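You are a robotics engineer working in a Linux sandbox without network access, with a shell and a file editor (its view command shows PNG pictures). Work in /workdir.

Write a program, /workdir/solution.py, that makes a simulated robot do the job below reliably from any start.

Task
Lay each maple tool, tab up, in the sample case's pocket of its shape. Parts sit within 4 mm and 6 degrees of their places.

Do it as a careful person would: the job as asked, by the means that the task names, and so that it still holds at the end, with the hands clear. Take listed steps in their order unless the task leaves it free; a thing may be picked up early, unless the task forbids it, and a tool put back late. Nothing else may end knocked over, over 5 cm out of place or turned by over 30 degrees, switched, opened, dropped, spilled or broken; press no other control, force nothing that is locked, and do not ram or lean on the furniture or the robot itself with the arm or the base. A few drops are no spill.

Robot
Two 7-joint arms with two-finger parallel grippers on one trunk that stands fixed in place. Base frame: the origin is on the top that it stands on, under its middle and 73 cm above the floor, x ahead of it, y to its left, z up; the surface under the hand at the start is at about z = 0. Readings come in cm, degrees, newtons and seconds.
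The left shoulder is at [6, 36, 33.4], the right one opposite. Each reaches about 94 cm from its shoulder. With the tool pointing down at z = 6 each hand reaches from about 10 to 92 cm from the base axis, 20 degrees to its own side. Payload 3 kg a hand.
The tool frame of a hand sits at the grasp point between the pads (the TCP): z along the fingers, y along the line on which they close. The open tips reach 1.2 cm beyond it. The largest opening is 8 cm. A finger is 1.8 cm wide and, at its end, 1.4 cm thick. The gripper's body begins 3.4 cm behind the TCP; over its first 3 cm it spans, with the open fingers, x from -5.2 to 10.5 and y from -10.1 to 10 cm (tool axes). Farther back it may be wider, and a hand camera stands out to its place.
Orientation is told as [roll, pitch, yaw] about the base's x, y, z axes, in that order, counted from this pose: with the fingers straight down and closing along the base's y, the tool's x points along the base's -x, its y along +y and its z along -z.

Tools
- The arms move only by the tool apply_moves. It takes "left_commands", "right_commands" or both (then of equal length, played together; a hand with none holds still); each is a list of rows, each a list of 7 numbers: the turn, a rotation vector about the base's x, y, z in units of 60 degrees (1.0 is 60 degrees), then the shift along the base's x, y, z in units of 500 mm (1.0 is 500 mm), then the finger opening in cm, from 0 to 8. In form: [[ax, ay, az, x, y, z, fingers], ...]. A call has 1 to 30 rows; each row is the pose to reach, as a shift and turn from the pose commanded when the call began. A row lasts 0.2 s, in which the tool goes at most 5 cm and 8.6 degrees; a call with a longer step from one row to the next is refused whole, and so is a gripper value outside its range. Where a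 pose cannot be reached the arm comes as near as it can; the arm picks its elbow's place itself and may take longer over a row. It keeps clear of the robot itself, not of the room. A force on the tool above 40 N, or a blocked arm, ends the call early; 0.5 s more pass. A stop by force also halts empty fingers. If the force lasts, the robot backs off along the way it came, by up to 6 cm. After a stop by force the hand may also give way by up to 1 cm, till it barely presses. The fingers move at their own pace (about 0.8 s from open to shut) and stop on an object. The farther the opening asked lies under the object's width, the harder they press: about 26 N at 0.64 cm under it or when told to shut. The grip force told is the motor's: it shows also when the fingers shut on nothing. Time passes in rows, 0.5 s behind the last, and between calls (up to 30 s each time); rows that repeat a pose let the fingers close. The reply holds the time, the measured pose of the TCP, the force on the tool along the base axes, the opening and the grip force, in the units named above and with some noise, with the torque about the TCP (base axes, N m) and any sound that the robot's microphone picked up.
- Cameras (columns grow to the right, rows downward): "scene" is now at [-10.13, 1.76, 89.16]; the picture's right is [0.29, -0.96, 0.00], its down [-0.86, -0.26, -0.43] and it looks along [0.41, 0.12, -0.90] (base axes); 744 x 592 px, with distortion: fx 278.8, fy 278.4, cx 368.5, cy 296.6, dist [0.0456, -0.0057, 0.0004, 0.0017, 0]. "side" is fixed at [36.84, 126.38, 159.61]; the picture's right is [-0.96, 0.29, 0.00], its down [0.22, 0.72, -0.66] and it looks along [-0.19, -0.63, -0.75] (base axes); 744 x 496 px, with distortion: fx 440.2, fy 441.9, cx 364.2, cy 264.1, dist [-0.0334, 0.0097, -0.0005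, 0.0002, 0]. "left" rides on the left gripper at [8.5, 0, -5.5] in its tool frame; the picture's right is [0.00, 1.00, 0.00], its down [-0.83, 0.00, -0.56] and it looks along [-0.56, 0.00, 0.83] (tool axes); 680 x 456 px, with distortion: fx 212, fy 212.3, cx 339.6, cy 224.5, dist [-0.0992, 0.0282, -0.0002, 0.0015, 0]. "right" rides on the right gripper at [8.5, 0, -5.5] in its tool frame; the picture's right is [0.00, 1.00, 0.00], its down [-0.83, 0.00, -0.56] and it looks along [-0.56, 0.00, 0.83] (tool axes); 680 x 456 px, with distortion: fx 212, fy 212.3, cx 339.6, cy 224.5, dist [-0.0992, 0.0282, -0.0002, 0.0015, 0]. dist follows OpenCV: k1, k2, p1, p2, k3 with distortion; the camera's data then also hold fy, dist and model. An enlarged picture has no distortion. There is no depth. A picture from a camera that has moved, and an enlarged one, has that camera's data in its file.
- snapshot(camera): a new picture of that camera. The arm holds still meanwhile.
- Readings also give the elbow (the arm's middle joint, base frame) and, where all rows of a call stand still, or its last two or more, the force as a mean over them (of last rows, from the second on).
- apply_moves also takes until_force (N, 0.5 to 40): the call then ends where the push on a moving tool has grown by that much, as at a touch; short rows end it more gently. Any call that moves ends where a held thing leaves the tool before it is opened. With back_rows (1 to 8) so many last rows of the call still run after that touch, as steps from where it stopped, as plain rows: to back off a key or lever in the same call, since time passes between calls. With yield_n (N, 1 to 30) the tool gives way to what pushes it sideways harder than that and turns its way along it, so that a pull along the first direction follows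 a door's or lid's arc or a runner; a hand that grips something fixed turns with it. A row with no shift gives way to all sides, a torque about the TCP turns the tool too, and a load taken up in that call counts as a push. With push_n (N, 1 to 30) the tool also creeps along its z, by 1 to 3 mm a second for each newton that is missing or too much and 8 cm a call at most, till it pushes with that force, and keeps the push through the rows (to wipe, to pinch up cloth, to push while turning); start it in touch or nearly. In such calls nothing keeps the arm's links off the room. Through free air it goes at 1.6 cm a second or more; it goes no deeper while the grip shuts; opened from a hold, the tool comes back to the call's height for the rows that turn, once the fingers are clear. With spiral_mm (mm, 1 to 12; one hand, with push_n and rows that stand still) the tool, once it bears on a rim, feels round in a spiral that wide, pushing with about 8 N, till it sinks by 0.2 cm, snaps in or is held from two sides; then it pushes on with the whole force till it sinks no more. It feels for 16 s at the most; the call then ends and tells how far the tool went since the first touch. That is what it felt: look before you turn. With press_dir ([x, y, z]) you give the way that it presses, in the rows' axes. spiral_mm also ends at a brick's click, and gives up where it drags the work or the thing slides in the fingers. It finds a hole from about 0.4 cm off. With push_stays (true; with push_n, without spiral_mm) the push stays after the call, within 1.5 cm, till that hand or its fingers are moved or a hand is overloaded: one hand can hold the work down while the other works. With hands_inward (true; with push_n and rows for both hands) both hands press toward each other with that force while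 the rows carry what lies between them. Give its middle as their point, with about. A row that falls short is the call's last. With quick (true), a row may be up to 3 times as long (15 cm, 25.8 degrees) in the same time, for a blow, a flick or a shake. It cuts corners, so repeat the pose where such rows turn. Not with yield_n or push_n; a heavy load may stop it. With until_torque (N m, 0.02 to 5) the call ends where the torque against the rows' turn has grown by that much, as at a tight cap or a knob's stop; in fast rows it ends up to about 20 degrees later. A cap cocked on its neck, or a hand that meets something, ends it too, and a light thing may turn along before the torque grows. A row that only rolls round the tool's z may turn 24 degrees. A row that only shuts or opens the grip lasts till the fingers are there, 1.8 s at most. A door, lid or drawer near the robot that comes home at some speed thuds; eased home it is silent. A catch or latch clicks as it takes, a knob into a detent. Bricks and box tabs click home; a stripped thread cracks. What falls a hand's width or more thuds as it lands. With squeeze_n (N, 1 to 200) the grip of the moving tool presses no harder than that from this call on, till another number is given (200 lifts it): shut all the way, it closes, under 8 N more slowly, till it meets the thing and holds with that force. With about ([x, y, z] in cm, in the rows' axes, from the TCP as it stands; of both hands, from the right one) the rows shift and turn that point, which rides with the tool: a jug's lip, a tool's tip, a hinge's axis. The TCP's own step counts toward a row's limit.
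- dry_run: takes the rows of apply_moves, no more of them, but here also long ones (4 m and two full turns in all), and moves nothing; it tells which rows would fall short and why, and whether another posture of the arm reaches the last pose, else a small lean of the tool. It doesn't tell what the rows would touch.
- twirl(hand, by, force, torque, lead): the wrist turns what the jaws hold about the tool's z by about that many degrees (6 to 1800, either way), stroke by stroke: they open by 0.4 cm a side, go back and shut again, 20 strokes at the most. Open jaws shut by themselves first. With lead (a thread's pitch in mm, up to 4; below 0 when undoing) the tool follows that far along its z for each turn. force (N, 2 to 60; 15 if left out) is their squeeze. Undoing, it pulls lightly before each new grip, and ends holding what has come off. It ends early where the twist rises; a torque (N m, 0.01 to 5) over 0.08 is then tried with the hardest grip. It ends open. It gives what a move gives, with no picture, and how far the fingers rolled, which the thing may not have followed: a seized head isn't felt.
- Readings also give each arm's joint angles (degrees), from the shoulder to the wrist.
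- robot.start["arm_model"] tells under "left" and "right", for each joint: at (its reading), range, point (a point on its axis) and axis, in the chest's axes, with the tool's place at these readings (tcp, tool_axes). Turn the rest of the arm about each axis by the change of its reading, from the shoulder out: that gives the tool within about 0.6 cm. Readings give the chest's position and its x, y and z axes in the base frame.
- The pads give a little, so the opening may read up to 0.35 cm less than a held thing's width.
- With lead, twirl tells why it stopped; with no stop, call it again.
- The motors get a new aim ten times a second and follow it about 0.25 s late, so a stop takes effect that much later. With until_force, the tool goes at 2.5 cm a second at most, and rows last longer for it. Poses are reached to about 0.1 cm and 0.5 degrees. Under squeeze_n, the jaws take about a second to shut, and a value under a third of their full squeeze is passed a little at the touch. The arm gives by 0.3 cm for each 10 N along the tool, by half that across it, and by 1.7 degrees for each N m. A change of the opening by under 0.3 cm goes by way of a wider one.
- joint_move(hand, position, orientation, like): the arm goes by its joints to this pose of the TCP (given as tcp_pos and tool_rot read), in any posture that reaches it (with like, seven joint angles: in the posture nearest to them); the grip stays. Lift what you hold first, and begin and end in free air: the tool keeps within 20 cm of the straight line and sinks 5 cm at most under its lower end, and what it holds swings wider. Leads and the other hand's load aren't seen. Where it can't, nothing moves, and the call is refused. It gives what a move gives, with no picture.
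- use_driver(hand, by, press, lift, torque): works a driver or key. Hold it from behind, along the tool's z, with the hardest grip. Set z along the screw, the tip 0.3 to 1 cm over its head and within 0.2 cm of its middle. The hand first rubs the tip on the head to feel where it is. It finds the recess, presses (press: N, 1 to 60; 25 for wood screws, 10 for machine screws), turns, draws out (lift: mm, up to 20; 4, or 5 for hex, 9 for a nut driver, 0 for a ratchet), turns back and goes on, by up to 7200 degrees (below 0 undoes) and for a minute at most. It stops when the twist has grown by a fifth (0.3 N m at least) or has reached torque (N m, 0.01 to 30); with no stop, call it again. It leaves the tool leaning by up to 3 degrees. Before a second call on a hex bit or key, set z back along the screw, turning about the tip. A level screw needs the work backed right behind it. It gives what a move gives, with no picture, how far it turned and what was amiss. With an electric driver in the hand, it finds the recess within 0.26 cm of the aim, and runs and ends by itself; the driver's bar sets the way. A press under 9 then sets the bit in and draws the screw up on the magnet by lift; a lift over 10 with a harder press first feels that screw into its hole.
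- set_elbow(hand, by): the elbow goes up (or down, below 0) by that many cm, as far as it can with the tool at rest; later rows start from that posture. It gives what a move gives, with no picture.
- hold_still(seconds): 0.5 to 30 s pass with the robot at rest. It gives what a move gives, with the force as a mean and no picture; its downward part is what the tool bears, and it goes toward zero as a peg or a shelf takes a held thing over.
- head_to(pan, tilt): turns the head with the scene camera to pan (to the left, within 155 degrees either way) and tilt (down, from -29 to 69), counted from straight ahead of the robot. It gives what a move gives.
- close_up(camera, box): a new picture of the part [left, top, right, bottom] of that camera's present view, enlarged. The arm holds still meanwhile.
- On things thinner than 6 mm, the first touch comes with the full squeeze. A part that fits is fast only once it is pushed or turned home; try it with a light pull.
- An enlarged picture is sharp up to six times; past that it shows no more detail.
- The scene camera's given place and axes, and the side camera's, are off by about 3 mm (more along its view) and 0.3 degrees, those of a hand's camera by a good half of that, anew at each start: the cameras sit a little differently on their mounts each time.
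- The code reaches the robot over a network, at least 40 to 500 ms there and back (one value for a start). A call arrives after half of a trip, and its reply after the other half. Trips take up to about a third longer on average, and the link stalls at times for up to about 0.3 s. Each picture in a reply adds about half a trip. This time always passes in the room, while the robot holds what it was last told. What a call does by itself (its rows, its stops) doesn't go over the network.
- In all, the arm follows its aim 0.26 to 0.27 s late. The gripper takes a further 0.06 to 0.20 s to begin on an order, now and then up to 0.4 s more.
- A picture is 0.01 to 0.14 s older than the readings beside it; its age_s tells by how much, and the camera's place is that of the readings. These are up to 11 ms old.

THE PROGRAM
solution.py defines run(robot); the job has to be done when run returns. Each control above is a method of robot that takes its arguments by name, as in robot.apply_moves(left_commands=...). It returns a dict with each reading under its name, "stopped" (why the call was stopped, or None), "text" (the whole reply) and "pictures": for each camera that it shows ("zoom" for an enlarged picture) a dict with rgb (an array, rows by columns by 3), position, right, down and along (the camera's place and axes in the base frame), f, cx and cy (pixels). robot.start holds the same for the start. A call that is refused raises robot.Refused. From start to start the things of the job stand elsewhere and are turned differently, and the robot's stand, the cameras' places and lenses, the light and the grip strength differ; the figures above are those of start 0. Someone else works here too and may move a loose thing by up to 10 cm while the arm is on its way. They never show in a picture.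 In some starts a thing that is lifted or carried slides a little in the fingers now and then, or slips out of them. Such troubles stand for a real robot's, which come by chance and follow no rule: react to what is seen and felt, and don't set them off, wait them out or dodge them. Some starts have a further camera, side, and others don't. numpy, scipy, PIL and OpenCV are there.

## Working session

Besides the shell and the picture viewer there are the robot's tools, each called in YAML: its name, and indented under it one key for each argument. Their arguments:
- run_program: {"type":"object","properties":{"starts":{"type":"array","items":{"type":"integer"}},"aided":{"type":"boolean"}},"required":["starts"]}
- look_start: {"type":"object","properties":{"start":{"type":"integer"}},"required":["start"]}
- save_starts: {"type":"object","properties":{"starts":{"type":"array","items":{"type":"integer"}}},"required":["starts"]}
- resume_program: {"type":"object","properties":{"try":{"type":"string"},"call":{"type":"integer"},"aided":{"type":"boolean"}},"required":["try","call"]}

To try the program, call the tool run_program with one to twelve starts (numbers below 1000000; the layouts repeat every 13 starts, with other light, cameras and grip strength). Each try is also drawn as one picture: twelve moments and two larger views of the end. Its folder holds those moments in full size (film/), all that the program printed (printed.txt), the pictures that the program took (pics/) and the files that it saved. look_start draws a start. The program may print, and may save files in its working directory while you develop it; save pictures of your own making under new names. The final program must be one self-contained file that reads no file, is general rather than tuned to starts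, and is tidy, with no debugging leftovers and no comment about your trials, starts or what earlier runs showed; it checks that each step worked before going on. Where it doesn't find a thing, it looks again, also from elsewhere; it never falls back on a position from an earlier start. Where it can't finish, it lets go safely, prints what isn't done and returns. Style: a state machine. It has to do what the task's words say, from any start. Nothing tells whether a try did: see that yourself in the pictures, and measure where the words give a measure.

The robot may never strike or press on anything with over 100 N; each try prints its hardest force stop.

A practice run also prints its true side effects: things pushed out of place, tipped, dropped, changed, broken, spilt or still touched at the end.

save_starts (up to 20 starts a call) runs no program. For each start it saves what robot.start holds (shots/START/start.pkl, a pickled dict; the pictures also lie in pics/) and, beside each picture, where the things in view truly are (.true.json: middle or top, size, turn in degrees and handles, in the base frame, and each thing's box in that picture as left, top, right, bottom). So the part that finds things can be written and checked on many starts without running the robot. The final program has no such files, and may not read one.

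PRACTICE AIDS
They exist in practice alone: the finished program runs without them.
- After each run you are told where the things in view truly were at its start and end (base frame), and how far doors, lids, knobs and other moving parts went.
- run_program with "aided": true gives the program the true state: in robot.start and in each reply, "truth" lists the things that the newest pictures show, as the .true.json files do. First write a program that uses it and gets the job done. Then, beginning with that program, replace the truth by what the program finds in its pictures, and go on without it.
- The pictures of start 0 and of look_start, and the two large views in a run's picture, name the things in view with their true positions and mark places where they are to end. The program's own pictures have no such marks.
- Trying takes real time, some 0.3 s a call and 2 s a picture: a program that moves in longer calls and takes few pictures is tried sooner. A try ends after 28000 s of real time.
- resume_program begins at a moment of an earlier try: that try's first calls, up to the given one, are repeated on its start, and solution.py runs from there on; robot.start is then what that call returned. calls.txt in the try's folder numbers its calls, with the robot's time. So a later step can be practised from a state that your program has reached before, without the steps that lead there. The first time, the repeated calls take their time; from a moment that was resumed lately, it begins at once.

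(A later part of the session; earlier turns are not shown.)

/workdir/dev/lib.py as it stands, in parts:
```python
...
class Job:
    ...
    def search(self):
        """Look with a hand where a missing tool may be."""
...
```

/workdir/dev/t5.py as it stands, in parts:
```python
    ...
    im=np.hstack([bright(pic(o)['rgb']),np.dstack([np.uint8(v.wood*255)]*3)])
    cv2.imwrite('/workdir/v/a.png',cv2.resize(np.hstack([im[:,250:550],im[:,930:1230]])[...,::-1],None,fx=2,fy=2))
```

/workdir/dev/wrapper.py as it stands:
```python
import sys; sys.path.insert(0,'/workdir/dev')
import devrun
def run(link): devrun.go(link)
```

run_program:
  starts: [39,41,42,43]

```text
start 39: the program ran to its end; ended at 880 s after 463 calls; force stops 0; side effects: none; picture: runs/030_start39/film.png
truly, at the start (base frame, cm): maple open spanner middle [27.8, -21.0, 1.8], turned 85.0 degrees; maple mallet middle [12.0, 51.7, 1.8], turned -26.0 degrees; maple stubby driver middle [16.8, -25.0, 1.8], turned -55.0 degrees; maple tape measure middle [13.4, 61.1, 1.8], turned 9.0 degrees; maple pliers middle [34.1, -5.5, 1.8], turned -24.0 degrees; maple ring spanner middle [32.1, 45.6, 1.8], turned 144.0 degrees; maple plumb bob middle [35.8, 65.6, 1.8], turned 19.0 degrees; maple dusting brush middle [15.1, 6.5, 1.8], turned 72.0 degrees; maple magnifier middle [38.5, -26.1, 1.8], turned 52.0 degrees; maple clamp middle [32.0, 74.8, 1.8], turned 57.0 degrees; maple try square middle [50.9, 47.0, 1.8], turned 78.0 degrees; maple angle key middle [45.2, -6.2, 1.8], turned -67.0 degrees; maple pocket level middle [43.0, 52.5, 1.8], turned 70.0 degrees; sample case lid middle [51.9, 20.0, 18.5], turned to 102.0 degrees (shut 0.0, open 102.0); sample case middle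 [32.5, 20.0, 3.2], turned -90.0 degrees; leaflet middle [63.8, -22.6, 13.3], turned -91.0 degrees
truly, at the end (base frame, cm): maple open spanner middle [41.8, 28.3, 6.4], turned -90.0 degrees; maple mallet middle [40.8, 11.0, 6.4], turned -90.0 degrees; maple stubby driver middle [37.6, 29.8, 6.4], turned -90.0 degrees; maple tape measure middle [35.4, 20.0, 6.4], turned -91.0 degrees; maple pliers middle [34.5, 10.0, 6.4], turned -90.0 degrees; maple ring spanner middle [33.6, 29.9, 6.4], turned -90.0 degrees; maple plumb bob middle [31.0, 20.3, 6.4], turned -90.0 degrees; maple dusting brush middle [30.3, 9.4, 6.4], turned -90.0 degrees; maple magnifier middle [28.6, 30.8, 6.4], turned -90.0 degrees; maple clamp middle [26.5, 19.4, 6.4], turned -90.0 degrees; maple try square middle [25.5, 9.2, 6.4], turned -90.0 degrees; maple angle key middle [23.8, 30.5, 6.4], turned -90.0 degrees; maple pocket level middle [23.6, 11.2, 6.4], turned -90.0 degrees
truly, parts that move: sample case lid turns from 0 (shut) to 102 (open) degrees: 102 at the start, 102 to 102 on the way, 102 at the end; sample case latch turns from 0 (shut) to 125 (open) degrees: 125 at the start, 125 to 125 on the way, 125 at the end
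The stubby driver is in its pocket.
The mallet is in its pocket.
The open spanner is in its pocket.
The ring spanner is in its pocket.
The pliers is in its pocket.
The tape measure is in its pocket.
The magnifier is in its pocket.
The plumb bob is in its pocket.
The clamp is in its pocket.
The dusting brush is in its pocket.
The pocket level is in its pocket.
The angle key is in its pocket.
The try square is in its pocket.
All tools are in their pockets.

start 41: the program ran to its end; ended at 745 s after 469 calls; force stops 0; side effects: none; picture: runs/030_start41/film.png
truly, at the start (base frame, cm): maple open spanner middle [17.8, -24.1, 1.8], turned -106.0 degrees; maple mallet middle [24.6, 49.4, 1.8], turned 70.0 degrees; maple stubby driver middle [33.4, -11.3, 1.8], turned 74.0 degrees; maple tape measure middle [27.9, 66.4, 1.8], turned -59.0 degrees; maple pliers middle [43.6, -6.3, 1.8], turned -74.0 degrees; maple ring spanner middle [8.5, 13.9, 1.8], turned 87.0 degrees; maple plumb bob middle [55.5, 62.8, 1.8], turned -108.0 degrees; maple dusting brush middle [41.0, -22.6, 1.8], turned -13.0 degrees; maple magnifier middle [30.0, -29.2, 1.8], turned 4.0 degrees; maple clamp middle [40.1, 57.5, 1.8], turned 6.0 degrees; maple try square middle [47.4, 47.2, 1.8], turned -98.0 degrees; maple angle key middle [9.7, -9.3, 1.8], turned 69.0 degrees; maple pocket level middle [39.4, 71.6, 1.8], turned 141.0 degrees; sample case lid middle [51.9, 20.0, 18.5], turned to 102.0 degrees (shut 0.0, open 102.0); leaflet middle [64.3, -22.1, 13.3], turned -89.0 degrees; sample case middle [32.5, 20.0, 3.2], turned -90.0 degrees
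truly, at the end (base frame, cm): maple open spanner middle [41.7, 28.2, 6.4], turned -90.0 degrees; maple mallet middle [40.9, 11.0, 6.4], turned -90.0 degrees; maple stubby driver middle [37.5, 29.7, 6.4], turned -90.0 degrees; maple tape measure middle [35.4, 20.0, 6.4], turned -90.0 degrees; maple pliers middle [34.6, 10.0, 6.4], turned -91.0 degrees; maple ring spanner middle [33.6, 29.9, 6.4], turned -90.0 degrees; maple plumb bob middle [31.0, 20.4, 6.4], turned -90.0 degrees; maple dusting brush middle [30.3, 9.4, 6.4], turned -90.0 degrees; maple magnifier middle [28.6, 31.0, 6.4], turned -90.0 degrees; maple clamp middle [26.4, 19.4, 6.4], turned -90.0 degrees; maple try square middle [25.5, 9.3, 6.4], turned -90.0 degrees; maple angle key middle [23.7, 30.5, 6.4], turned -90.0 degrees; maple pocket level middle [23.6, 11.2, 6.4], turned 91.0 degrees
truly, parts that move: sample case lid turns from 0 (shut) to 102 (open) degrees: 102 at the start, 102 to 102 on the way, 102 at the end; sample case latch turns from 0 (shut) to 125 (open) degrees: 125 at the start, 125 to 125 on the way, 125 at the end
The stubby driver is in its pocket.
The mallet is in its pocket.
The open spanner is in its pocket.
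The ring spanner is in its pocket.
The pliers is in its pocket.
The tape measure is in its pocket.
The magnifier is in its pocket.
The plumb bob is in its pocket.
The clamp is in its pocket.
The dusting brush is in its pocket.
The pocket level is in its pocket.
The angle key is in its pocket.
The try square is in its pocket.
All tools are in their pockets.

start 42: the program ran to its end; ended at 694 s after 472 calls; force stops 0; side effects: none; picture: runs/030_start42/film.png
truly, at the start (base frame, cm): maple open spanner middle [4.4, -15.3, 1.8], turned 4.0 degrees; maple mallet middle [8.1, 21.0, 1.8], turned -116.0 degrees; maple stubby driver middle [24.1, -20.3, 1.8], turned 72.0 degrees; maple tape measure middle [36.5, 36.4, 1.8], turned 21.0 degrees; maple pliers middle [45.3, -14.4, 1.8], turned -3.0 degrees; maple ring spanner middle [34.1, 47.2, 1.8], turned 88.0 degrees; maple plumb bob middle [43.3, 54.5, 1.8], turned 76.0 degrees; maple dusting brush middle [37.3, -22.8, 1.8], turned 0.0 degrees; maple magnifier middle [39.4, -44.5, 1.8], turned -72.0 degrees; maple clamp middle [25.9, 62.9, 1.8], turned -103.0 degrees; maple try square middle [20.4, 51.3, 1.8], turned 58.0 degrees; maple angle key middle [28.8, -34.6, 1.8], turned -10.0 degrees; maple pocket level middle [57.8, 28.9, 1.8], turned 107.0 degrees; sample case lid middle [51.9, 10.0, 18.5], turned to 102.0 degrees (shut 0.0, open 102.0); sample case middle [32.5, 10.0, 3.2], turned -90.0 degrees; leaflet middle [65.9, -24.6, 13.3], turned -90.0 degrees
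truly, at the end (base frame, cm): maple open spanner middle [41.7, 18.2, 6.4], turned -90.0 degrees; maple mallet middle [40.9, 0.9, 6.4], turned -90.0 degrees; maple stubby driver middle [37.6, 19.8, 6.4], turned -90.0 degrees; maple tape measure middle [35.5, 10.0, 6.4], turned -92.0 degrees; maple pliers middle [34.5, -0.1, 6.4], turned -90.0 degrees; maple ring spanner middle [33.6, 19.9, 6.4], turned -90.0 degrees; maple plumb bob middle [31.1, 10.3, 6.4], turned -90.0 degrees; maple dusting brush middle [30.2, -0.4, 6.4], turned -90.0 degrees; maple magnifier middle [28.7, 21.0, 6.4], turned -90.0 degrees; maple clamp middle [26.3, 9.5, 6.4], turned -90.0 degrees; maple try square middle [25.5, -0.8, 6.4], turned -90.0 degrees; maple angle key middle [23.7, 20.5, 6.4], turned -90.0 degrees; maple pocket level middle [23.5, 1.1, 6.4], turned -90.0 degrees
truly, parts that move: sample case lid turns from 0 (shut) to 102 (open) degrees: 102 at the start, 102 to 102 on the way, 102 at the end; sample case latch turns from 0 (shut) to 125 (open) degrees: 125 at the start, 125 to 125 on the way, 125 at the end
The stubby driver is in its pocket.
The mallet is in its pocket.
The open spanner is in its pocket.
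The ring spanner is in its pocket.
The pliers is in its pocket.
The tape measure is in its pocket.
The magnifier is in its pocket.
The plumb bob is in its pocket.
The clamp is in its pocket.
The dusting brush is in its pocket.
The pocket level is in its pocket.
The angle key is in its pocket.
The try square is in its pocket.
All tools are in their pockets.

start 43: the program ran to its end; ended at 850 s after 534 calls; force stops 0; side effects: none; picture: runs/030_start43/film.png
truly, at the start (base frame, cm): maple open spanner middle [22.8, -35.2, 1.8], turned -91.0 degrees; maple mallet middle [12.2, 5.9, 1.8], turned 81.0 degrees; maple stubby driver middle [11.8, -21.8, 1.8], turned 123.0 degrees; maple tape measure middle [20.9, 27.6, 1.8], turned 15.0 degrees; maple pliers middle [30.0, -29.2, 1.8], turned -95.0 degrees; maple ring spanner middle [49.2, 31.6, 1.8], turned -59.0 degrees; maple plumb bob middle [30.4, 39.2, 1.8], turned 46.0 degrees; maple dusting brush middle [44.3, -31.9, 1.8], turned -9.0 degrees; maple magnifier middle [47.3, -42.1, 1.8], turned 33.0 degrees; maple clamp middle [26.2, 49.3, 1.8], turned -84.0 degrees; maple try square middle [39.9, 31.0, 1.8], turned -84.0 degrees; maple angle key middle [33.6, -50.9, 1.8], turned 121.0 degrees; maple pocket level middle [54.0, 46.3, 1.8], turned -119.0 degrees; sample case lid middle [51.9, 0.0, 18.5], turned to 102.0 degrees (shut 0.0, open 102.0); sample case middle [32.5, 0.0, 3.2], turned -90.0 degrees; sample case latch middle [17.9, 0.0, 3.7], turned to 125.0 degrees (shut 0.0, open 125.0)
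truly, at the end (base frame, cm): maple open spanner middle [41.8, 8.2, 6.4], turned -90.0 degrees; maple mallet middle [40.9, -9.1, 6.4], turned -90.0 degrees; maple stubby driver middle [37.5, 9.8, 6.4], turned -90.0 degrees; maple tape measure middle [35.4, 0.0, 6.4], turned -92.0 degrees; maple pliers middle [34.5, -9.9, 6.4], turned -90.0 degrees; maple ring spanner middle [33.6, 10.0, 6.4], turned -90.0 degrees; maple plumb bob middle [31.0, 0.3, 6.4], turned -90.0 degrees; maple dusting brush middle [30.3, -10.5, 6.4], turned -90.0 degrees; maple magnifier middle [28.5, 11.1, 6.4], turned -90.0 degrees; maple clamp middle [26.4, -0.6, 6.4], turned -90.0 degrees; maple try square middle [25.6, -10.7, 6.4], turned -90.0 degrees; maple angle key middle [23.9, 10.5, 6.4], turned -90.0 degrees; maple pocket level middle [23.6, -8.9, 6.4], turned -90.0 degrees
truly, parts that move: sample case lid turns from 0 (shut) to 102 (open) degrees: 102 at the start, 102 to 102 on the way, 102 at the end; sample case latch turns from 0 (shut) to 125 (open) degrees: 125 at the start, 125 to 125 on the way, 125 at the end
The stubby driver is in its pocket.
The mallet is in its pocket.
The open spanner is in its pocket.
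The ring spanner is in its pocket.
The pliers is in its pocket.
The tape measure is in its pocket.
The magnifier is in its pocket.
The plumb bob is in its pocket.
The clamp is in its pocket.
seat: the dusting brush does not go into its pocket
The dusting brush is in its pocket.
The pocket level is in its pocket.
The angle key is in its pocket.
The try square is in its pocket.
All tools are in their pockets.
```

```bash
cd /workdir/runs/030_start43; ls; ls pics | wc -l; du -sh .; ls pics | grep png | sed -n '100,150p' | tr '\n' ' '; df -h /workdir | tail -1
```

```text
calls.txt
film
film.png
pics
printed.txt
solution.py
286
58M	.
380_zoom.png 385_zoom.png 390_zoom.png 394_zoom.png 396_zoom.png 405_zoom.png 409_zoom.png 414_zoom.png 418_zoom.png 420_zoom.png 428_zoom.png 431_zoom.png 438_zoom.png 442_zoom.png 447_zoom.png 458_zoom.png 464_scene.png 465_zoom.png 466_zoom.png 467_scene.png 475_zoom.png 480_zoom.png 484_zoom.png 486_zoom.png 493_zoom.png 498_zoom.png 503_zoom.png 507_zoom.png 509_zoom.png 517_zoom.png 523_zoom.png 528_zoom.png 532_zoom.png 534_zoom.png 539_zoom.png 543_zoom.png 550_zoom.png 558_zoom.png 563_zoom.png 567_zoom.png 569_zoom.png 575_zoom.png 580_scene.png 581_zoom.png /dev/vda        252G  2.4G   79G   3% /
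```

```bash
cd /workdir/dev; cat > sh.py <<'E'
"""sheet of a run's pictures: python sh.py RUN n..."""
import sys,glob,cv2,numpy as np
ims=[]
for n in sys.argv[2:]:
    f=glob.glob(f'/workdir/runs/{sys.argv[1]}/pics/{int(n):03d}_*.png')[0];im=cv2.resize(cv2.imread(f),(600,402));cv2.putText(im,n,(5,24),0,.8,(0,255,255),2);ims.append(im)
while len(ims)%3: ims.append(ims[0]*0)
cv2.imwrite('/workdir/v/a.png',np.vstack([np.hstack(ims[i:i+3]) for i in range(0,len(ims),3)]))
E
python sh.py 030_start43 405 409 414 418 420 428 431 442 447; sed -n 400,460p ../runs/030_start43/calls.txt | awk '{printf "%s:%s:%s ", $1,$2,substr($4,1,5)}'
```

```text
400:637.7:close 401:638.7:apply 402:639.6:apply 403:641.1:apply 404:641.9:apply 405:642.1:close 406:643.1:apply 407:644.6:apply 408:645.5:apply 409:646.8:apply 410:652.2:apply 411:656.5:apply 412:661.3:apply 413:662.5:apply 414:664.0:apply 415:664.1:close 416:666.6:joint 417:669.4:joint 418:671.4:joint 419:673.8:joint 420:676.1:joint 421:676.3:snaps 422:676.6:close 423:677.2:close 424:677.4:snaps 425:680.6:apply 426:683.8:joint 427:686.6:joint 428:689.7:joint 429:691.6:joint 430:692.4:joint 431:693.5:joint 432:693.6:close 433:693.9:dry_r 434:694.8:apply 435:696.4:apply 436:697.9:apply 437:698.0:close 438:699.6:apply 439:703.9:apply 440:708.3:apply 441:708.5:close 442:710.5:apply 443:710.7:close 444:711.8:apply 445:712.7:apply 446:715.6:apply 447:716.8:apply 448:718.5:apply 449:718.6:close 450:721.5:apply 451:724.0:joint 452:726.1:joint 453:727.9:joint 454:728.0:close 455:728.3:dry_r 456:729.1:apply 457:730.8:apply 458:732.1:apply 459:732.2:close 460:733.8:apply 
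```

View /workdir/v/a.png

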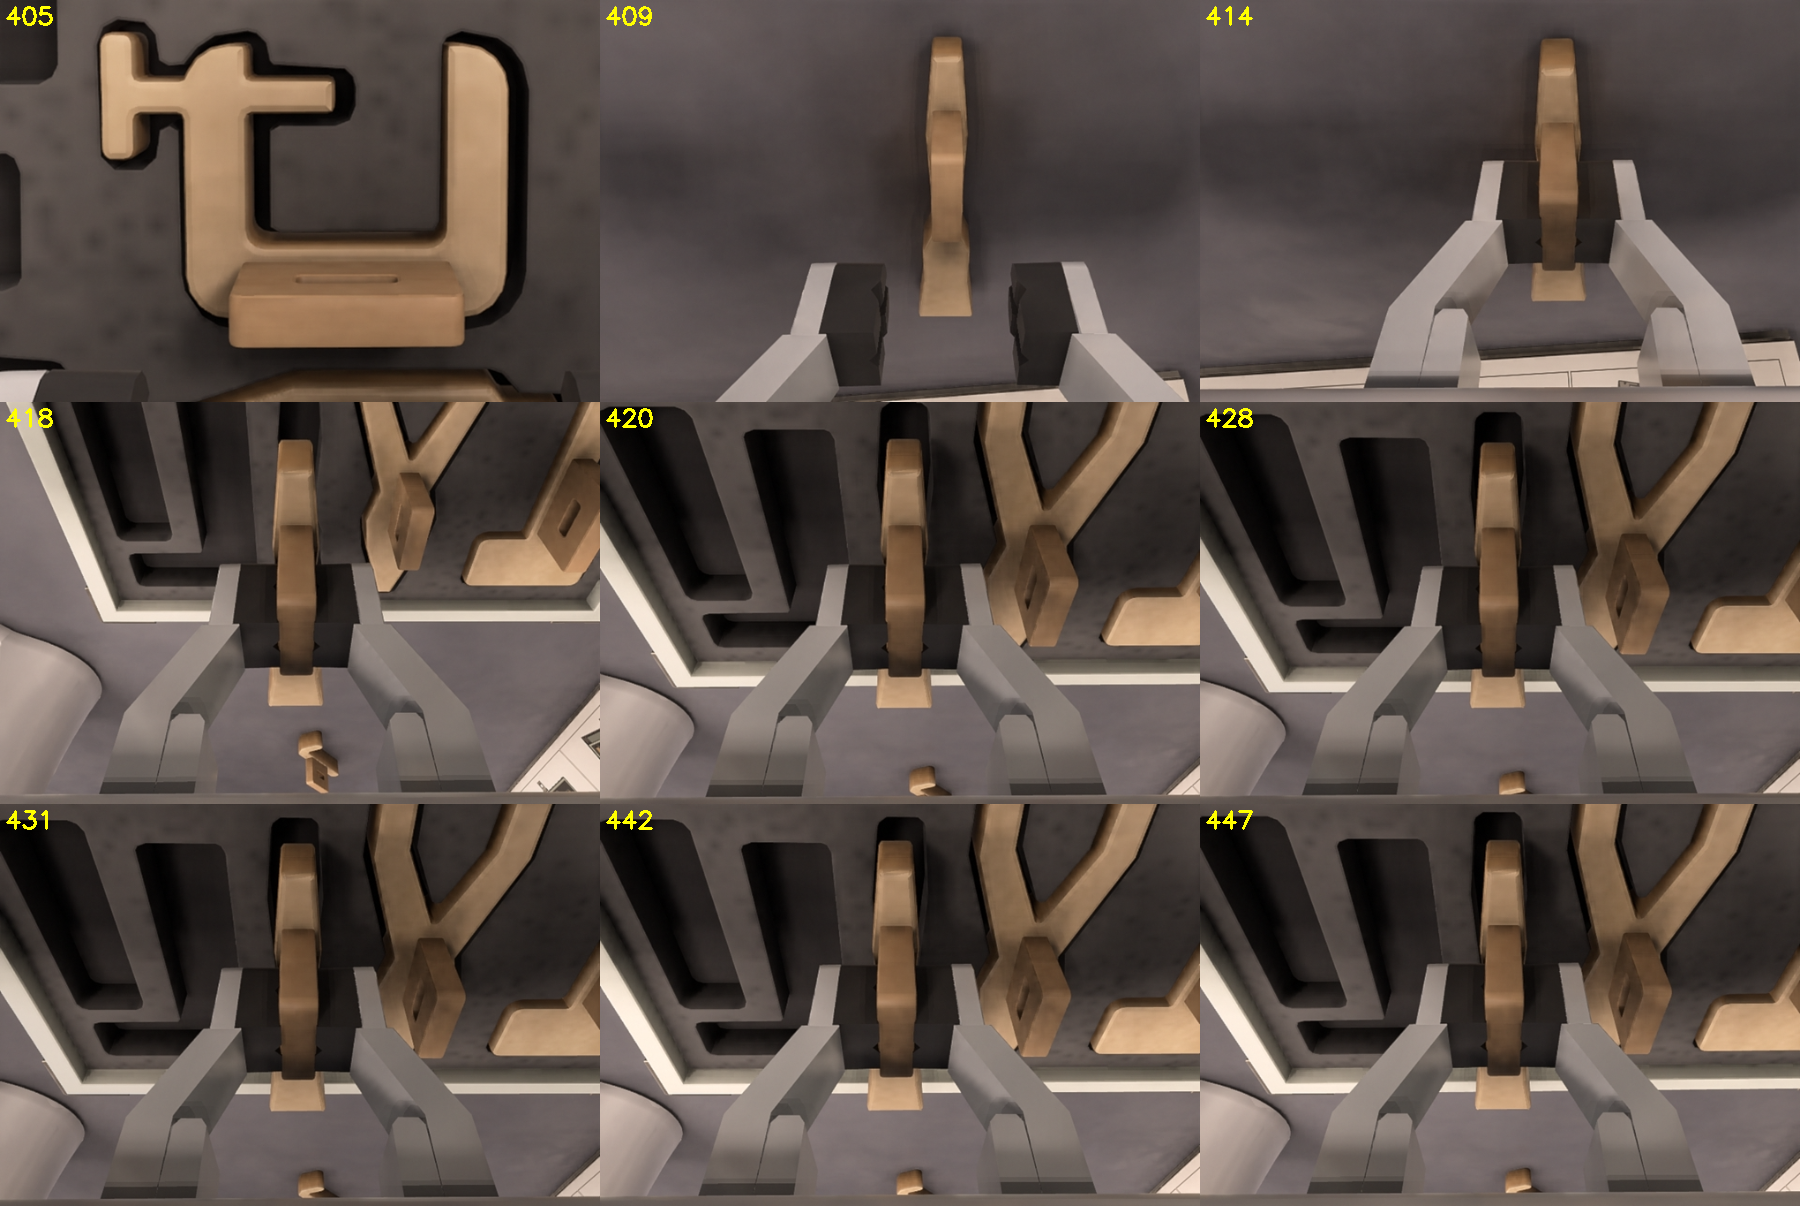

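```bash
cd /workdir/dev; cat > seatstat.py <<'E'
import re,glob,sys,collections
st=collections.defaultdict(list)
for d in sorted(glob.glob('/workdir/runs/02[3-9]_*')+glob.glob('/workdir/runs/03*')+glob.glob('/workdir/runs/04*')):
    try: L=open(d+'/log.txt').read().split('\n')
    except OSError: continue
    cur=None
    for l in L:
        if 'PLAN' in l: plan=re.sub(r' +',' ',l).split('PLAN')[1].split(' to ')[0]
        if 'STATE' in l:
            if cur:
                st[cur[0]].append(len(cur[1])-1)
                if len(cur[1])>2 or 'v' in sys.argv and 'brush' in cur[0]: print(d[-11:],plan,cur[1],cur[2][1:3])
            cur=[l.split('STATE seat ')[1].strip(),[],[]] if 'STATE seat' in l else None
        elif cur and 'until_force' in l: cur[1].append(float(re.search(r'-> \[.*?, .*?, (.*?)\]',l).group(1)))
        elif cur and 'fit' in l and 'SINK' not in l and 'err' in l: cur[2].append(re.sub(r' +',' ',l.split('err')[1]))
print({k:v for k,v in st.items()})
E
python seatstat.py v | cut -c1-260
```

```text
023_start14  pliers left w 0.8 gcost 0.8 slant 10 [9.57, 8.84, 8.83, 7.66] [' [-0. -0.13 0.02 -0.2 0. -0.02] tilt 0', ' [ 0.04 -0.17 0.1 -0.3 0. -0.09] tilt 0']
023_start14  dusting brush right w 0.8 gcost 2.5 slant 30 [9.82, 7.84] [' [-0.06 0.04 -0.03 -0. -0.17 0.31] tilt 0']
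/024_start8  tape measure right w 0.8 gcost 2.6 slant 10 [10.37, 9.4, 8.31] [' [ 0.04 0.08 -0.21 -0.11 0.19 -1.01] tilt 2', ' [-0.05 0.09 -0.09 -0.11 0.29 -0.57] tilt 2']
/024_start8  plumb bob left w 0.8 gcost 0.8 slant 10 [9.57, 8.8, 8.79, 7.61] [' [ 0.04 -0.25 0.04 -0.2 0.2 0.18] tilt 0', ' [-0.01 -0.26 -0. 0.4 0.2 0.31] tilt 1']
/024_start8  dusting brush left w 0.8 gcost 0.0 slant 0 [9.48, 7.67] [' [ 0.06 0.04 0.02 -0. -0.1 0.23] tilt 0']
026_start27  dusting brush right w 0.8 gcost 2.5 slant 30 [9.89, 9.13, 9.07, 8.73, 8.08, 8.08, 8.53, 9.14] [' [-0.03 0.03 0.04 0.4 0.09 0.13] tilt 0', ' [-0.04 0.07 -0. -0. 0. -0.19] tilt 0']
026_start27  dusting brush right w 3.0 gcost 4.7 slant 20 [9.79, 9.01, 9.0, 8.97, 8.98, 7.78] [' [ 0.05 0.15 0.08 0.37 -0.2 -0.26] tilt 0', ' [ 0.05 0.02 0.01 -0.19 0.3 -0.28] tilt 0']
026_start27  pocket level left w 0.8 gcost 1.7 slant 20 [9.68, 8.96, 8.93, 8.96, 8.96, 8.94, 8.91] [' [ -0.01 -0.15 0.03 -0.44 0.32 -179.6 ] tilt 0', ' [ 0.07 -0.17 -0.02 -0. -0.31 -179.91] tilt 0']
026_start27  pocket level left w 0.8 gcost 0.0 slant 0 [9.39, 8.76, 8.79, 8.8, 8.82, 8.75, 8.79] [' [ 0.06 -0.14 0.01 0.62 -0.17 -179.48] tilt 0', ' [ 0.03 -0.08 -0.02 0.15 -0.78 179.88] tilt 1']
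026_start27  try square left w 0.8 gcost 0.0 slant 0 [9.68, 8.79, 8.77, 7.59] [' [-0. -0.13 0.06 -0.21 -0.3 0.66] tilt 0', ' [-0.04 -0.14 -0.04 -0.1 0.2 0.1 ] tilt 0']
026_start31  plumb bob right w 0.8 gcost 5.1 slant 40 [10.37, 9.62, 8.97, 8.6] [' [-0.06 0.06 0.19 -0.1 0.08 0.3 ] tilt 4', ' [-0.01 0.04 0.36 0.2 0.15 -0.07] tilt 5']
026_start35  dusting brush left w 0.8 gcost 3.4 slant 20 [10.38, 8.44] [' [ 0.1 -0.12 0.04 0.3 -0. -0.02] tilt 0']
026_start36  open spanner left w 4.0 gcost 3.8 slant 10 [9.55, 9.1, 7.92] [' [-0.14 -0.07 0.24 0. 0.1 -0.36] tilt 0', ' [-0.07 -0.01 0.2 0.1 0.3 0.12] tilt 0']
026_start36  dusting brush left w 0.8 gcost 0.8 slant 10 [9.68, 7.71] [' [ 0.04 0.16 -0.02 0.2 -0. 0.05] tilt 0']
026_start37  pliers left w 0.8 gcost 1.8 slant 0 [10.86, 9.97, 8.83] [' [-0.02 -0.11 -0.28 0.1 -0.1 -0.22] tilt 2', ' [ 0.07 -0.08 -0.29 0.2 0.2 0.25] tilt 2']
026_start37  clamp left w 3.5 gcost 3.0 slant 0 [9.64, 8.0, 7.68] [' [ 0.09 -0.1 0.18 0.1 0. -0.26] tilt 4']
026_start37  dusting brush left w 0.8 gcost 0.0 slant 0 [9.43, 8.6, 8.6, 8.64, 7.49] [' [ 0.1 0.13 -0.03 -0.1 -0.1 0.15] tilt 0', ' [ 0.02 0.19 0.05 0.3 0.4 -0.34] tilt 0']
026_start37  pocket level right w 0.8 gcost 2.6 slant 10 [10.38, 8.84, 8.83] [' [ -0.02 0.11 0.01 0.31 0.16 179.67] tilt 0']
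026_start38  dusting brush left w 0.8 gcost 0.0 slant 0 [9.51, 7.49] [' [ 0.04 0.06 0.01 -0.2 0.4 -0.37] tilt 1']
027_start40  mallet left w 4.0 gcost 3.0 slant 0 [9.54, 8.74, 8.72, 8.74, 7.58] [' [ 0.03 0.05 -0.04 0.3 0.1 0.15] tilt 0', ' [ 0.06 0.05 0.04 0.7 -0.3 0.28] tilt 1']
027_start40  open spanner right w 4.0 gcost 6.3 slant 40 [9.79, 9.05, 7.85] [' [-0.05 -0.09 0.05 -0.08 -0.1 0.47] tilt 0', ' [-0.02 -0.15 0.05 0. 0. 0.43] tilt 0']
027_start40  magnifier right w 0.8 gcost 0.0 slant 0 [9.78, 9.33, 8.33, 7.82] [' [-0.1 0.1 0.02 0.1 0.1 -0.2 ] tilt 5', ' [-0.09 0.08 0.12 -0.1 -0. 0.14] tilt 5']
027_start40  angle key right w 3.4 gcost 5.5 slant 30 [9.86, 9.46, 8.38] [' [-0.03 0.25 0.56 -0. 0.3 0.43] tilt 3', ' [-0.03 0.01 0.09 0.26 0. 0.25] tilt 1']
027_start44  dusting brush left w 3.0 gcost 4.8 slant 0 [10.23, 9.45, 9.28, 9.46, 8.31] [' [ 0.11 0.17 -0. 0.1 -0.1 -0.22] tilt 0', ' [ 0.17 0.15 0.03 0.6 -0. -0.25] tilt 1']
027_start49  dusting brush right w 0.8 gcost 0.0 slant 0 [9.61, 7.65] [' [-0.11 0. -0.01 0.1 -0.1 -0.07] tilt 0']
029_start40  dusting brush left w 0.8 gcost 1.7 slant 20 [9.58, 7.71] [' [-0.1 0.05 -0. -0.4 -0.09 0.13] tilt 0']
029_start40  pocket level left w 0.8 gcost 0.8 slant 10 [10.44, 9.51, 9.5, 9.49, 8.64] [' [ 0.01 -0.19 -0.01 -0.31 -0.16 -179.7 ] tilt 2', ' [ 0.03 -0.12 -0.03 -0.62 0.31 -179.67] tilt 3']
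{'pliers': [3, 1, 1, 1, 1, 1, 2, 1, 1, 1, 1], 'dusting brush': [1, 1, 7, 5, 1, 1, 4, 1, 4, 1, 1], 'stubby driver': [1, 1, 1, 1, 1, 1, 1, 1, 1, 1], 'mallet': [1, 1, 1, 1, 1, 1, 1, 4, 1, 1], 'open spanner': [1, 1, 1, 1, 2, 1, 1, 2, 1, 1], 'ring spanner': [1, 1, 
```

```bash
cd /workdir/dev; cp wrapper.py ../solution.py
```

```text
(no output)
```

run_program:
  starts: [43,45,46,47,48]
  aided: true

```text
start 43: the program ran to its end; ended at 906 s after 587 calls; force stops 0; side effects: none; picture: runs/031_start43/film.png
truly, at the start (base frame, cm): maple open spanner middle [22.8, -35.2, 1.8], turned -91.0 degrees; maple mallet middle [12.2, 5.9, 1.8], turned 81.0 degrees; maple stubby driver middle [11.8, -21.8, 1.8], turned 123.0 degrees; maple tape measure middle [20.9, 27.6, 1.8], turned 15.0 degrees; maple pliers middle [30.0, -29.2, 1.8], turned -95.0 degrees; maple ring spanner middle [49.2, 31.6, 1.8], turned -59.0 degrees; maple plumb bob middle [30.4, 39.2, 1.8], turned 46.0 degrees; maple dusting brush middle [44.3, -31.9, 1.8], turned -9.0 degrees; maple magnifier middle [47.3, -42.1, 1.8], turned 33.0 degrees; maple clamp middle [26.2, 49.3, 1.8], turned -84.0 degrees; maple try square middle [39.9, 31.0, 1.8], turned -84.0 degrees; maple angle key middle [33.6, -50.9, 1.8], turned 121.0 degrees; maple pocket level middle [54.0, 46.3, 1.8], turned -119.0 degrees; sample case lid middle [51.9, 0.0, 18.5], turned to 102.0 degrees (shut 0.0, open 102.0); sample case middle [32.5, 0.0, 3.2], turned -90.0 degrees; sample case latch middle [17.9, 0.0, 3.7], turned to 125.0 degrees (shut 0.0, open 125.0)
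truly, at the end (base frame, cm): maple open spanner middle [41.8, 8.2, 6.4], turned -90.0 degrees; maple mallet middle [40.8, -8.9, 6.4], turned -90.0 degrees; maple stubby driver middle [37.5, 9.8, 6.4], turned -90.0 degrees; maple tape measure middle [35.5, -0.2, 6.4], turned -90.0 degrees; maple pliers middle [34.4, -10.0, 6.4], turned -90.0 degrees; maple ring spanner middle [33.6, 9.9, 6.4], turned -90.0 degrees; maple plumb bob middle [30.9, 0.5, 6.4], turned -90.0 degrees; maple dusting brush middle [30.4, -10.4, 6.4], turned -90.0 degrees; maple magnifier middle [28.6, 10.8, 6.4], turned -90.0 degrees; maple clamp middle [26.3, -0.5, 6.4], turned -90.0 degrees; maple try square middle [25.5, -10.8, 6.4], turned -90.0 degrees; maple angle key middle [24.0, 10.5, 6.4], turned -90.0 degrees; maple pocket level middle [23.6, -9.0, 6.4], turned 90.0 degrees
truly, parts that move: sample case lid turns from 0 (shut) to 102 (open) degrees: 102 at the start, 102 to 102 on the way, 102 at the end; sample case latch turns from 0 (shut) to 125 (open) degrees: 125 at the start, 125 to 125 on the way, 125 at the end
The stubby driver is in its pocket.
The mallet is in its pocket.
The open spanner is in its pocket.
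The ring spanner is in its pocket.
The pliers is in its pocket.
The tape measure is in its pocket.
The magnifier is in its pocket.
The plumb bob is in its pocket.
The clamp is in its pocket.
seat: the dusting brush does not go into its pocket
The dusting brush is in its pocket.
The pocket level is in its pocket.
The angle key is in its pocket.
The try square is in its pocket.
All tools are in their pockets.

start 45: the program ran to its end; ended at 933 s after 494 calls; force stops 0; side effects: none; picture: runs/031_start45/film.png
truly, at the start (base frame, cm): maple open spanner middle [33.3, -73.1, 1.8], turned 153.0 degrees; maple mallet middle [12.2, -15.9, 1.8], turned 110.0 degrees; maple stubby driver middle [9.6, -55.3, 1.8], turned -123.0 degrees; maple tape measure middle [15.1, 23.4, 1.8], turned 29.0 degrees; maple pliers middle [25.3, -49.5, 1.8], turned -63.0 degrees; maple ring spanner middle [36.1, 7.6, 1.8], turned 119.0 degrees; maple plumb bob middle [38.3, 27.0, 1.8], turned 111.0 degrees; maple dusting brush middle [46.0, -45.1, 1.8], turned 145.0 degrees; maple magnifier middle [36.6, -56.7, 1.8], turned 2.0 degrees; maple clamp middle [12.9, 13.8, 1.8], turned -2.0 degrees; maple try square middle [52.6, 4.9, 1.8], turned 12.0 degrees; maple angle key middle [28.0, -64.1, 1.8], turned -174.0 degrees; maple pocket level middle [50.1, 18.7, 1.8], turned -71.0 degrees; sample case lid middle [51.9, -20.0, 18.5], turned to 102.0 degrees (shut 0.0, open 102.0); leaflet middle [65.1, -58.6, 13.3], turned -90.0 degrees; sample case middle [32.5, -20.0, 3.2], turned -90.0 degrees
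truly, at the end (base frame, cm): maple open spanner middle [41.9, -11.8, 6.4], turned -90.0 degrees; maple mallet middle [40.9, -29.2, 6.4], turned -90.0 degrees; maple stubby driver middle [37.7, -10.2, 6.4], turned -90.0 degrees; maple tape measure middle [35.5, -20.1, 6.4], turned -91.0 degrees; maple pliers middle [34.4, -30.1, 6.4], turned -90.0 degrees; maple ring spanner middle [33.6, -10.1, 6.4], turned -90.0 degrees; maple plumb bob middle [30.9, -19.6, 6.4], turned -90.0 degrees; maple dusting brush middle [30.4, -30.6, 6.4], turned -90.0 degrees; maple magnifier middle [28.6, -9.0, 6.4], turned -90.0 degrees; maple clamp middle [26.5, -20.5, 6.4], turned -89.0 degrees; maple try square middle [25.5, -30.9, 6.4], turned -90.0 degrees; maple angle key middle [23.9, -9.4, 6.4], turned -90.0 degrees; maple pocket level middle [23.7, -29.0, 6.4], turned 90.0 degrees; red tape gun middle [25.0, 98.4, 2.9], turned 10.0 degrees
truly, parts that move: sample case lid turns from 0 (shut) to 102 (open) degrees: 102 at the start, 102 to 102 on the way, 102 at the end; sample case latch turns from 0 (shut) to 125 (open) degrees: 125 at the start, 125 to 125 on the way, 125 at the end
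The stubby driver is in its pocket.
The mallet is in its pocket.
The open spanner is in its pocket.
The ring spanner is in its pocket.
The pliers is in its pocket.
The tape measure is in its pocket.
The magnifier is in its pocket.
The plumb bob is in its pocket.
The clamp is in its pocket.
The dusting brush is in its pocket.
The pocket level is in its pocket.
The angle key is in its pocket.
The try square is in its pocket.
All tools are in their pockets.

start 46: the program ran to its end; ended at 780 s after 474 calls; force stops 0; side effects: none; picture: runs/031_start46/film.png
truly, at the start (base frame, cm): maple open spanner middle [14.8, -8.0, 1.8], turned 103.0 degrees; maple mallet middle [7.0, 57.5, 1.8], turned -168.0 degrees; maple stubby driver middle [32.6, -9.5, 1.8], turned 0.0 degrees; maple tape measure middle [13.0, 25.4, 1.8], turned -73.0 degrees; maple pliers middle [33.3, -22.9, 1.8], turned -99.0 degrees; maple ring spanner middle [62.0, 53.1, 1.8], turned 114.0 degrees; maple plumb bob middle [24.3, 48.5, 1.8], turned -33.0 degrees; maple dusting brush middle [42.7, -25.9, 1.8], turned 63.0 degrees; maple magnifier middle [47.6, -7.1, 1.8], turned 48.0 degrees; maple clamp middle [54.8, 40.0, 1.8], turned 113.0 degrees; maple try square middle [36.1, 43.2, 1.8], turned -180.0 degrees; maple angle key middle [19.4, -24.8, 1.8], turned 37.0 degrees; maple pocket level middle [43.7, 53.1, 1.8], turned -177.0 degrees; sample case lid middle [51.9, 20.0, 18.5], turned to 102.0 degrees (shut 0.0, open 102.0); sample case middle [32.5, 20.0, 3.2], turned -90.0 degrees; leaflet middle [66.6, -24.8, 13.3], turned -91.0 degrees
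truly, at the end (base frame, cm): maple open spanner middle [41.7, 28.3, 6.4], turned -90.0 degrees; maple mallet middle [40.8, 11.0, 6.4], turned -90.0 degrees; maple stubby driver middle [37.5, 29.9, 6.4], turned -89.0 degrees; maple tape measure middle [35.5, 19.8, 6.4], turned -90.0 degrees; maple pliers middle [34.4, 10.0, 6.4], turned -90.0 degrees; maple ring spanner middle [33.6, 30.0, 6.4], turned -90.0 degrees; maple plumb bob middle [31.0, 20.4, 6.4], turned -90.0 degrees; maple dusting brush middle [30.2, 9.4, 6.4], turned -90.0 degrees; maple magnifier middle [28.6, 30.9, 6.4], turned -90.0 degrees; maple clamp middle [26.4, 19.5, 6.4], turned -90.0 degrees; maple try square middle [25.5, 9.3, 6.4], turned -90.0 degrees; maple angle key middle [23.9, 30.6, 6.4], turned -90.0 degrees; maple pocket level middle [23.6, 11.2, 6.4], turned 90.0 degrees
truly, parts that move: sample case lid turns from 0 (shut) to 102 (open) degrees: 102 at the start, 102 to 102 on the way, 102 at the end; sample case latch turns from 0 (shut) to 125 (open) degrees: 125 at the start, 125 to 125 on the way, 125 at the end
The stubby driver is in its pocket.
The mallet is in its pocket.
The open spanner is in its pocket.
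The ring spanner is in its pocket.
The pliers is in its pocket.
The tape measure is in its pocket.
The magnifier is in its pocket.
The plumb bob is in its pocket.
The clamp is not where it was.
The clamp is in its pocket.
The dusting brush is in its pocket.
The pocket level is in its pocket.
The angle key is in its pocket.
The try square is in its pocket.
All tools are in their pockets.

start 47: the program ran to its end; ended at 954 s after 530 calls; force stops 0; side effects: none; picture: runs/031_start47/film.png
truly, at the start (base frame, cm): maple open spanner middle [11.9, -21.5, 1.8], turned -78.0 degrees; maple mallet middle [21.7, 45.8, 1.8], turned 3.0 degrees; maple stubby driver middle [41.3, -47.3, 1.8], turned -53.0 degrees; maple tape measure middle [5.6, 23.0, 1.8], turned 4.0 degrees; maple pliers middle [38.6, -31.1, 1.8], turned -71.0 degrees; maple ring spanner middle [31.1, 28.5, 1.8], turned 85.0 degrees; maple plumb bob middle [42.3, 23.6, 1.8], turned -8.0 degrees; maple dusting brush middle [22.7, -25.8, 1.8], turned -125.0 degrees; maple magnifier middle [19.5, -50.6, 1.8], turned 78.0 degrees; maple clamp middle [45.7, 34.5, 1.8], turned 91.0 degrees; maple try square middle [48.6, 47.0, 1.8], turned 159.0 degrees; maple angle key middle [19.6, -36.9, 1.8], turned -63.0 degrees; maple pocket level middle [17.5, 24.1, 1.8], turned -35.0 degrees; sample case lid middle [51.9, 0.0, 18.5], turned to 102.0 degrees (shut 0.0, open 102.0); sample case middle [32.5, 0.0, 3.2], turned -90.0 degrees
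truly, at the end (base frame, cm): maple open spanner middle [41.8, 8.3, 6.4], turned -90.0 degrees; maple mallet middle [40.9, -8.9, 6.4], turned -90.0 degrees; maple stubby driver middle [37.7, 9.8, 6.4], turned -90.0 degrees; maple tape measure middle [35.5, 0.1, 6.4], turned -91.0 degrees; maple pliers middle [34.5, -10.0, 6.4], turned -90.0 degrees; maple ring spanner middle [33.6, 9.9, 6.4], turned -90.0 degrees; maple plumb bob middle [31.0, 0.4, 6.4], turned -90.0 degrees; maple dusting brush middle [30.4, -10.6, 6.4], turned -91.0 degrees; maple magnifier middle [28.7, 11.1, 6.4], turned -90.0 degrees; maple clamp middle [26.4, -0.4, 6.4], turned -90.0 degrees; maple try square middle [25.6, -10.9, 6.4], turned -91.0 degrees; maple angle key middle [23.8, 10.5, 6.4], turned -90.0 degrees; maple pocket level middle [23.6, -8.8, 6.4], turned 90.0 degrees
truly, parts that move: sample case lid turns from 0 (shut) to 102 (open) degrees: 102 at the start, 102 to 102 on the way, 102 at the end; sample case latch turns from 0 (shut) to 125 (open) degrees: 125 at the start, 125 to 125 on the way, 125 at the end
The stubby driver is in its pocket.
The mallet is in its pocket.
The open spanner is in its pocket.
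The ring spanner is in its pocket.
The pliers is in its pocket.
The tape measure is in its pocket.
The magnifier is in its pocket.
The plumb bob is in its pocket.
The clamp is in its pocket.
The dusting brush is in its pocket.
The pocket level is in its pocket.
The angle key is in its pocket.
The try square is in its pocket.
All tools are in their pockets.

start 48: the program ran to its end; ended at 832 s after 496 calls; force stops 0; side effects: none; picture: runs/031_start48/film.png
truly, at the start (base frame, cm): maple open spanner middle [22.9, -30.0, 1.8], turned -82.0 degrees; maple mallet middle [11.8, 23.6, 1.8], turned 2.0 degrees; maple stubby driver middle [29.1, -29.0, 1.8], turned 93.0 degrees; maple tape measure middle [28.3, 43.0, 1.8], turned -143.0 degrees; maple pliers middle [35.6, -28.3, 1.8], turned 84.0 degrees; maple ring spanner middle [61.7, 24.8, 1.8], turned 125.0 degrees; maple plumb bob middle [56.9, 36.8, 1.8], turned -15.0 degrees; maple dusting brush middle [9.4, -21.3, 1.8], turned -50.0 degrees; maple magnifier middle [40.3, -40.6, 1.8], turned -160.0 degrees; maple clamp middle [52.1, 49.4, 1.8], turned 137.0 degrees; maple try square middle [38.5, 32.5, 1.8], turned -49.0 degrees; maple angle key middle [50.0, -19.5, 1.8], turned 70.0 degrees; maple pocket level middle [56.1, 7.7, 1.8], turned -46.0 degrees; sample case lid middle [51.9, 0.0, 18.5], turned to 102.0 degrees (shut 0.0, open 102.0); sample case middle [32.5, 0.0, 3.2], turned -90.0 degrees
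truly, at the end (base frame, cm): maple open spanner middle [41.8, 8.1, 6.4], turned -90.0 degrees; maple mallet middle [40.9, -9.1, 6.4], turned -90.0 degrees; maple stubby driver middle [37.7, 9.8, 6.4], turned -90.0 degrees; maple tape measure middle [35.5, -0.1, 6.4], turned -90.0 degrees; maple pliers middle [34.5, -9.9, 6.4], turned -90.0 degrees; maple ring spanner middle [33.7, 9.9, 6.4], turned -90.0 degrees; maple plumb bob middle [30.9, 0.5, 6.4], turned -89.0 degrees; maple dusting brush middle [30.1, -10.5, 6.4], turned -90.0 degrees; maple magnifier middle [28.8, 11.0, 6.4], turned -91.0 degrees; maple clamp middle [26.5, -0.4, 6.4], turned -90.0 degrees; maple try square middle [25.4, -10.8, 6.4], turned -90.0 degrees; maple angle key middle [23.8, 10.6, 6.4], turned -90.0 degrees; maple pocket level middle [23.7, -8.8, 6.4], turned -90.0 degrees
truly, parts that move: sample case lid turns from 0 (shut) to 102 (open) degrees: 102 at the start, 102 to 102 on the way, 102 at the end; sample case latch turns from 0 (shut) to 125 (open) degrees: 125 at the start, 125 to 125 on the way, 125 at the end
The stubby driver is in its pocket.
The mallet is not where it was.
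The mallet is in its pocket.
The open spanner is in its pocket.
The ring spanner is in its pocket.
The pliers is in its pocket.
The tape measure is in its pocket.
The magnifier is in its pocket.
The plumb bob is in its pocket.
The clamp is in its pocket.
The dusting brush is in its pocket.
carry: the left hand was stopped: stopped in row 15 (left hand): the held thing left the tool; the commanded pose is now the measured one
The pocket level is in its pocket.
carry: the right hand was stopped: stopped in row 15 (right hand): the held thing left the tool; the commanded pose is now the measured one
The angle key is in its pocket.
The try square is in its pocket.
All tools are in their pockets.
```

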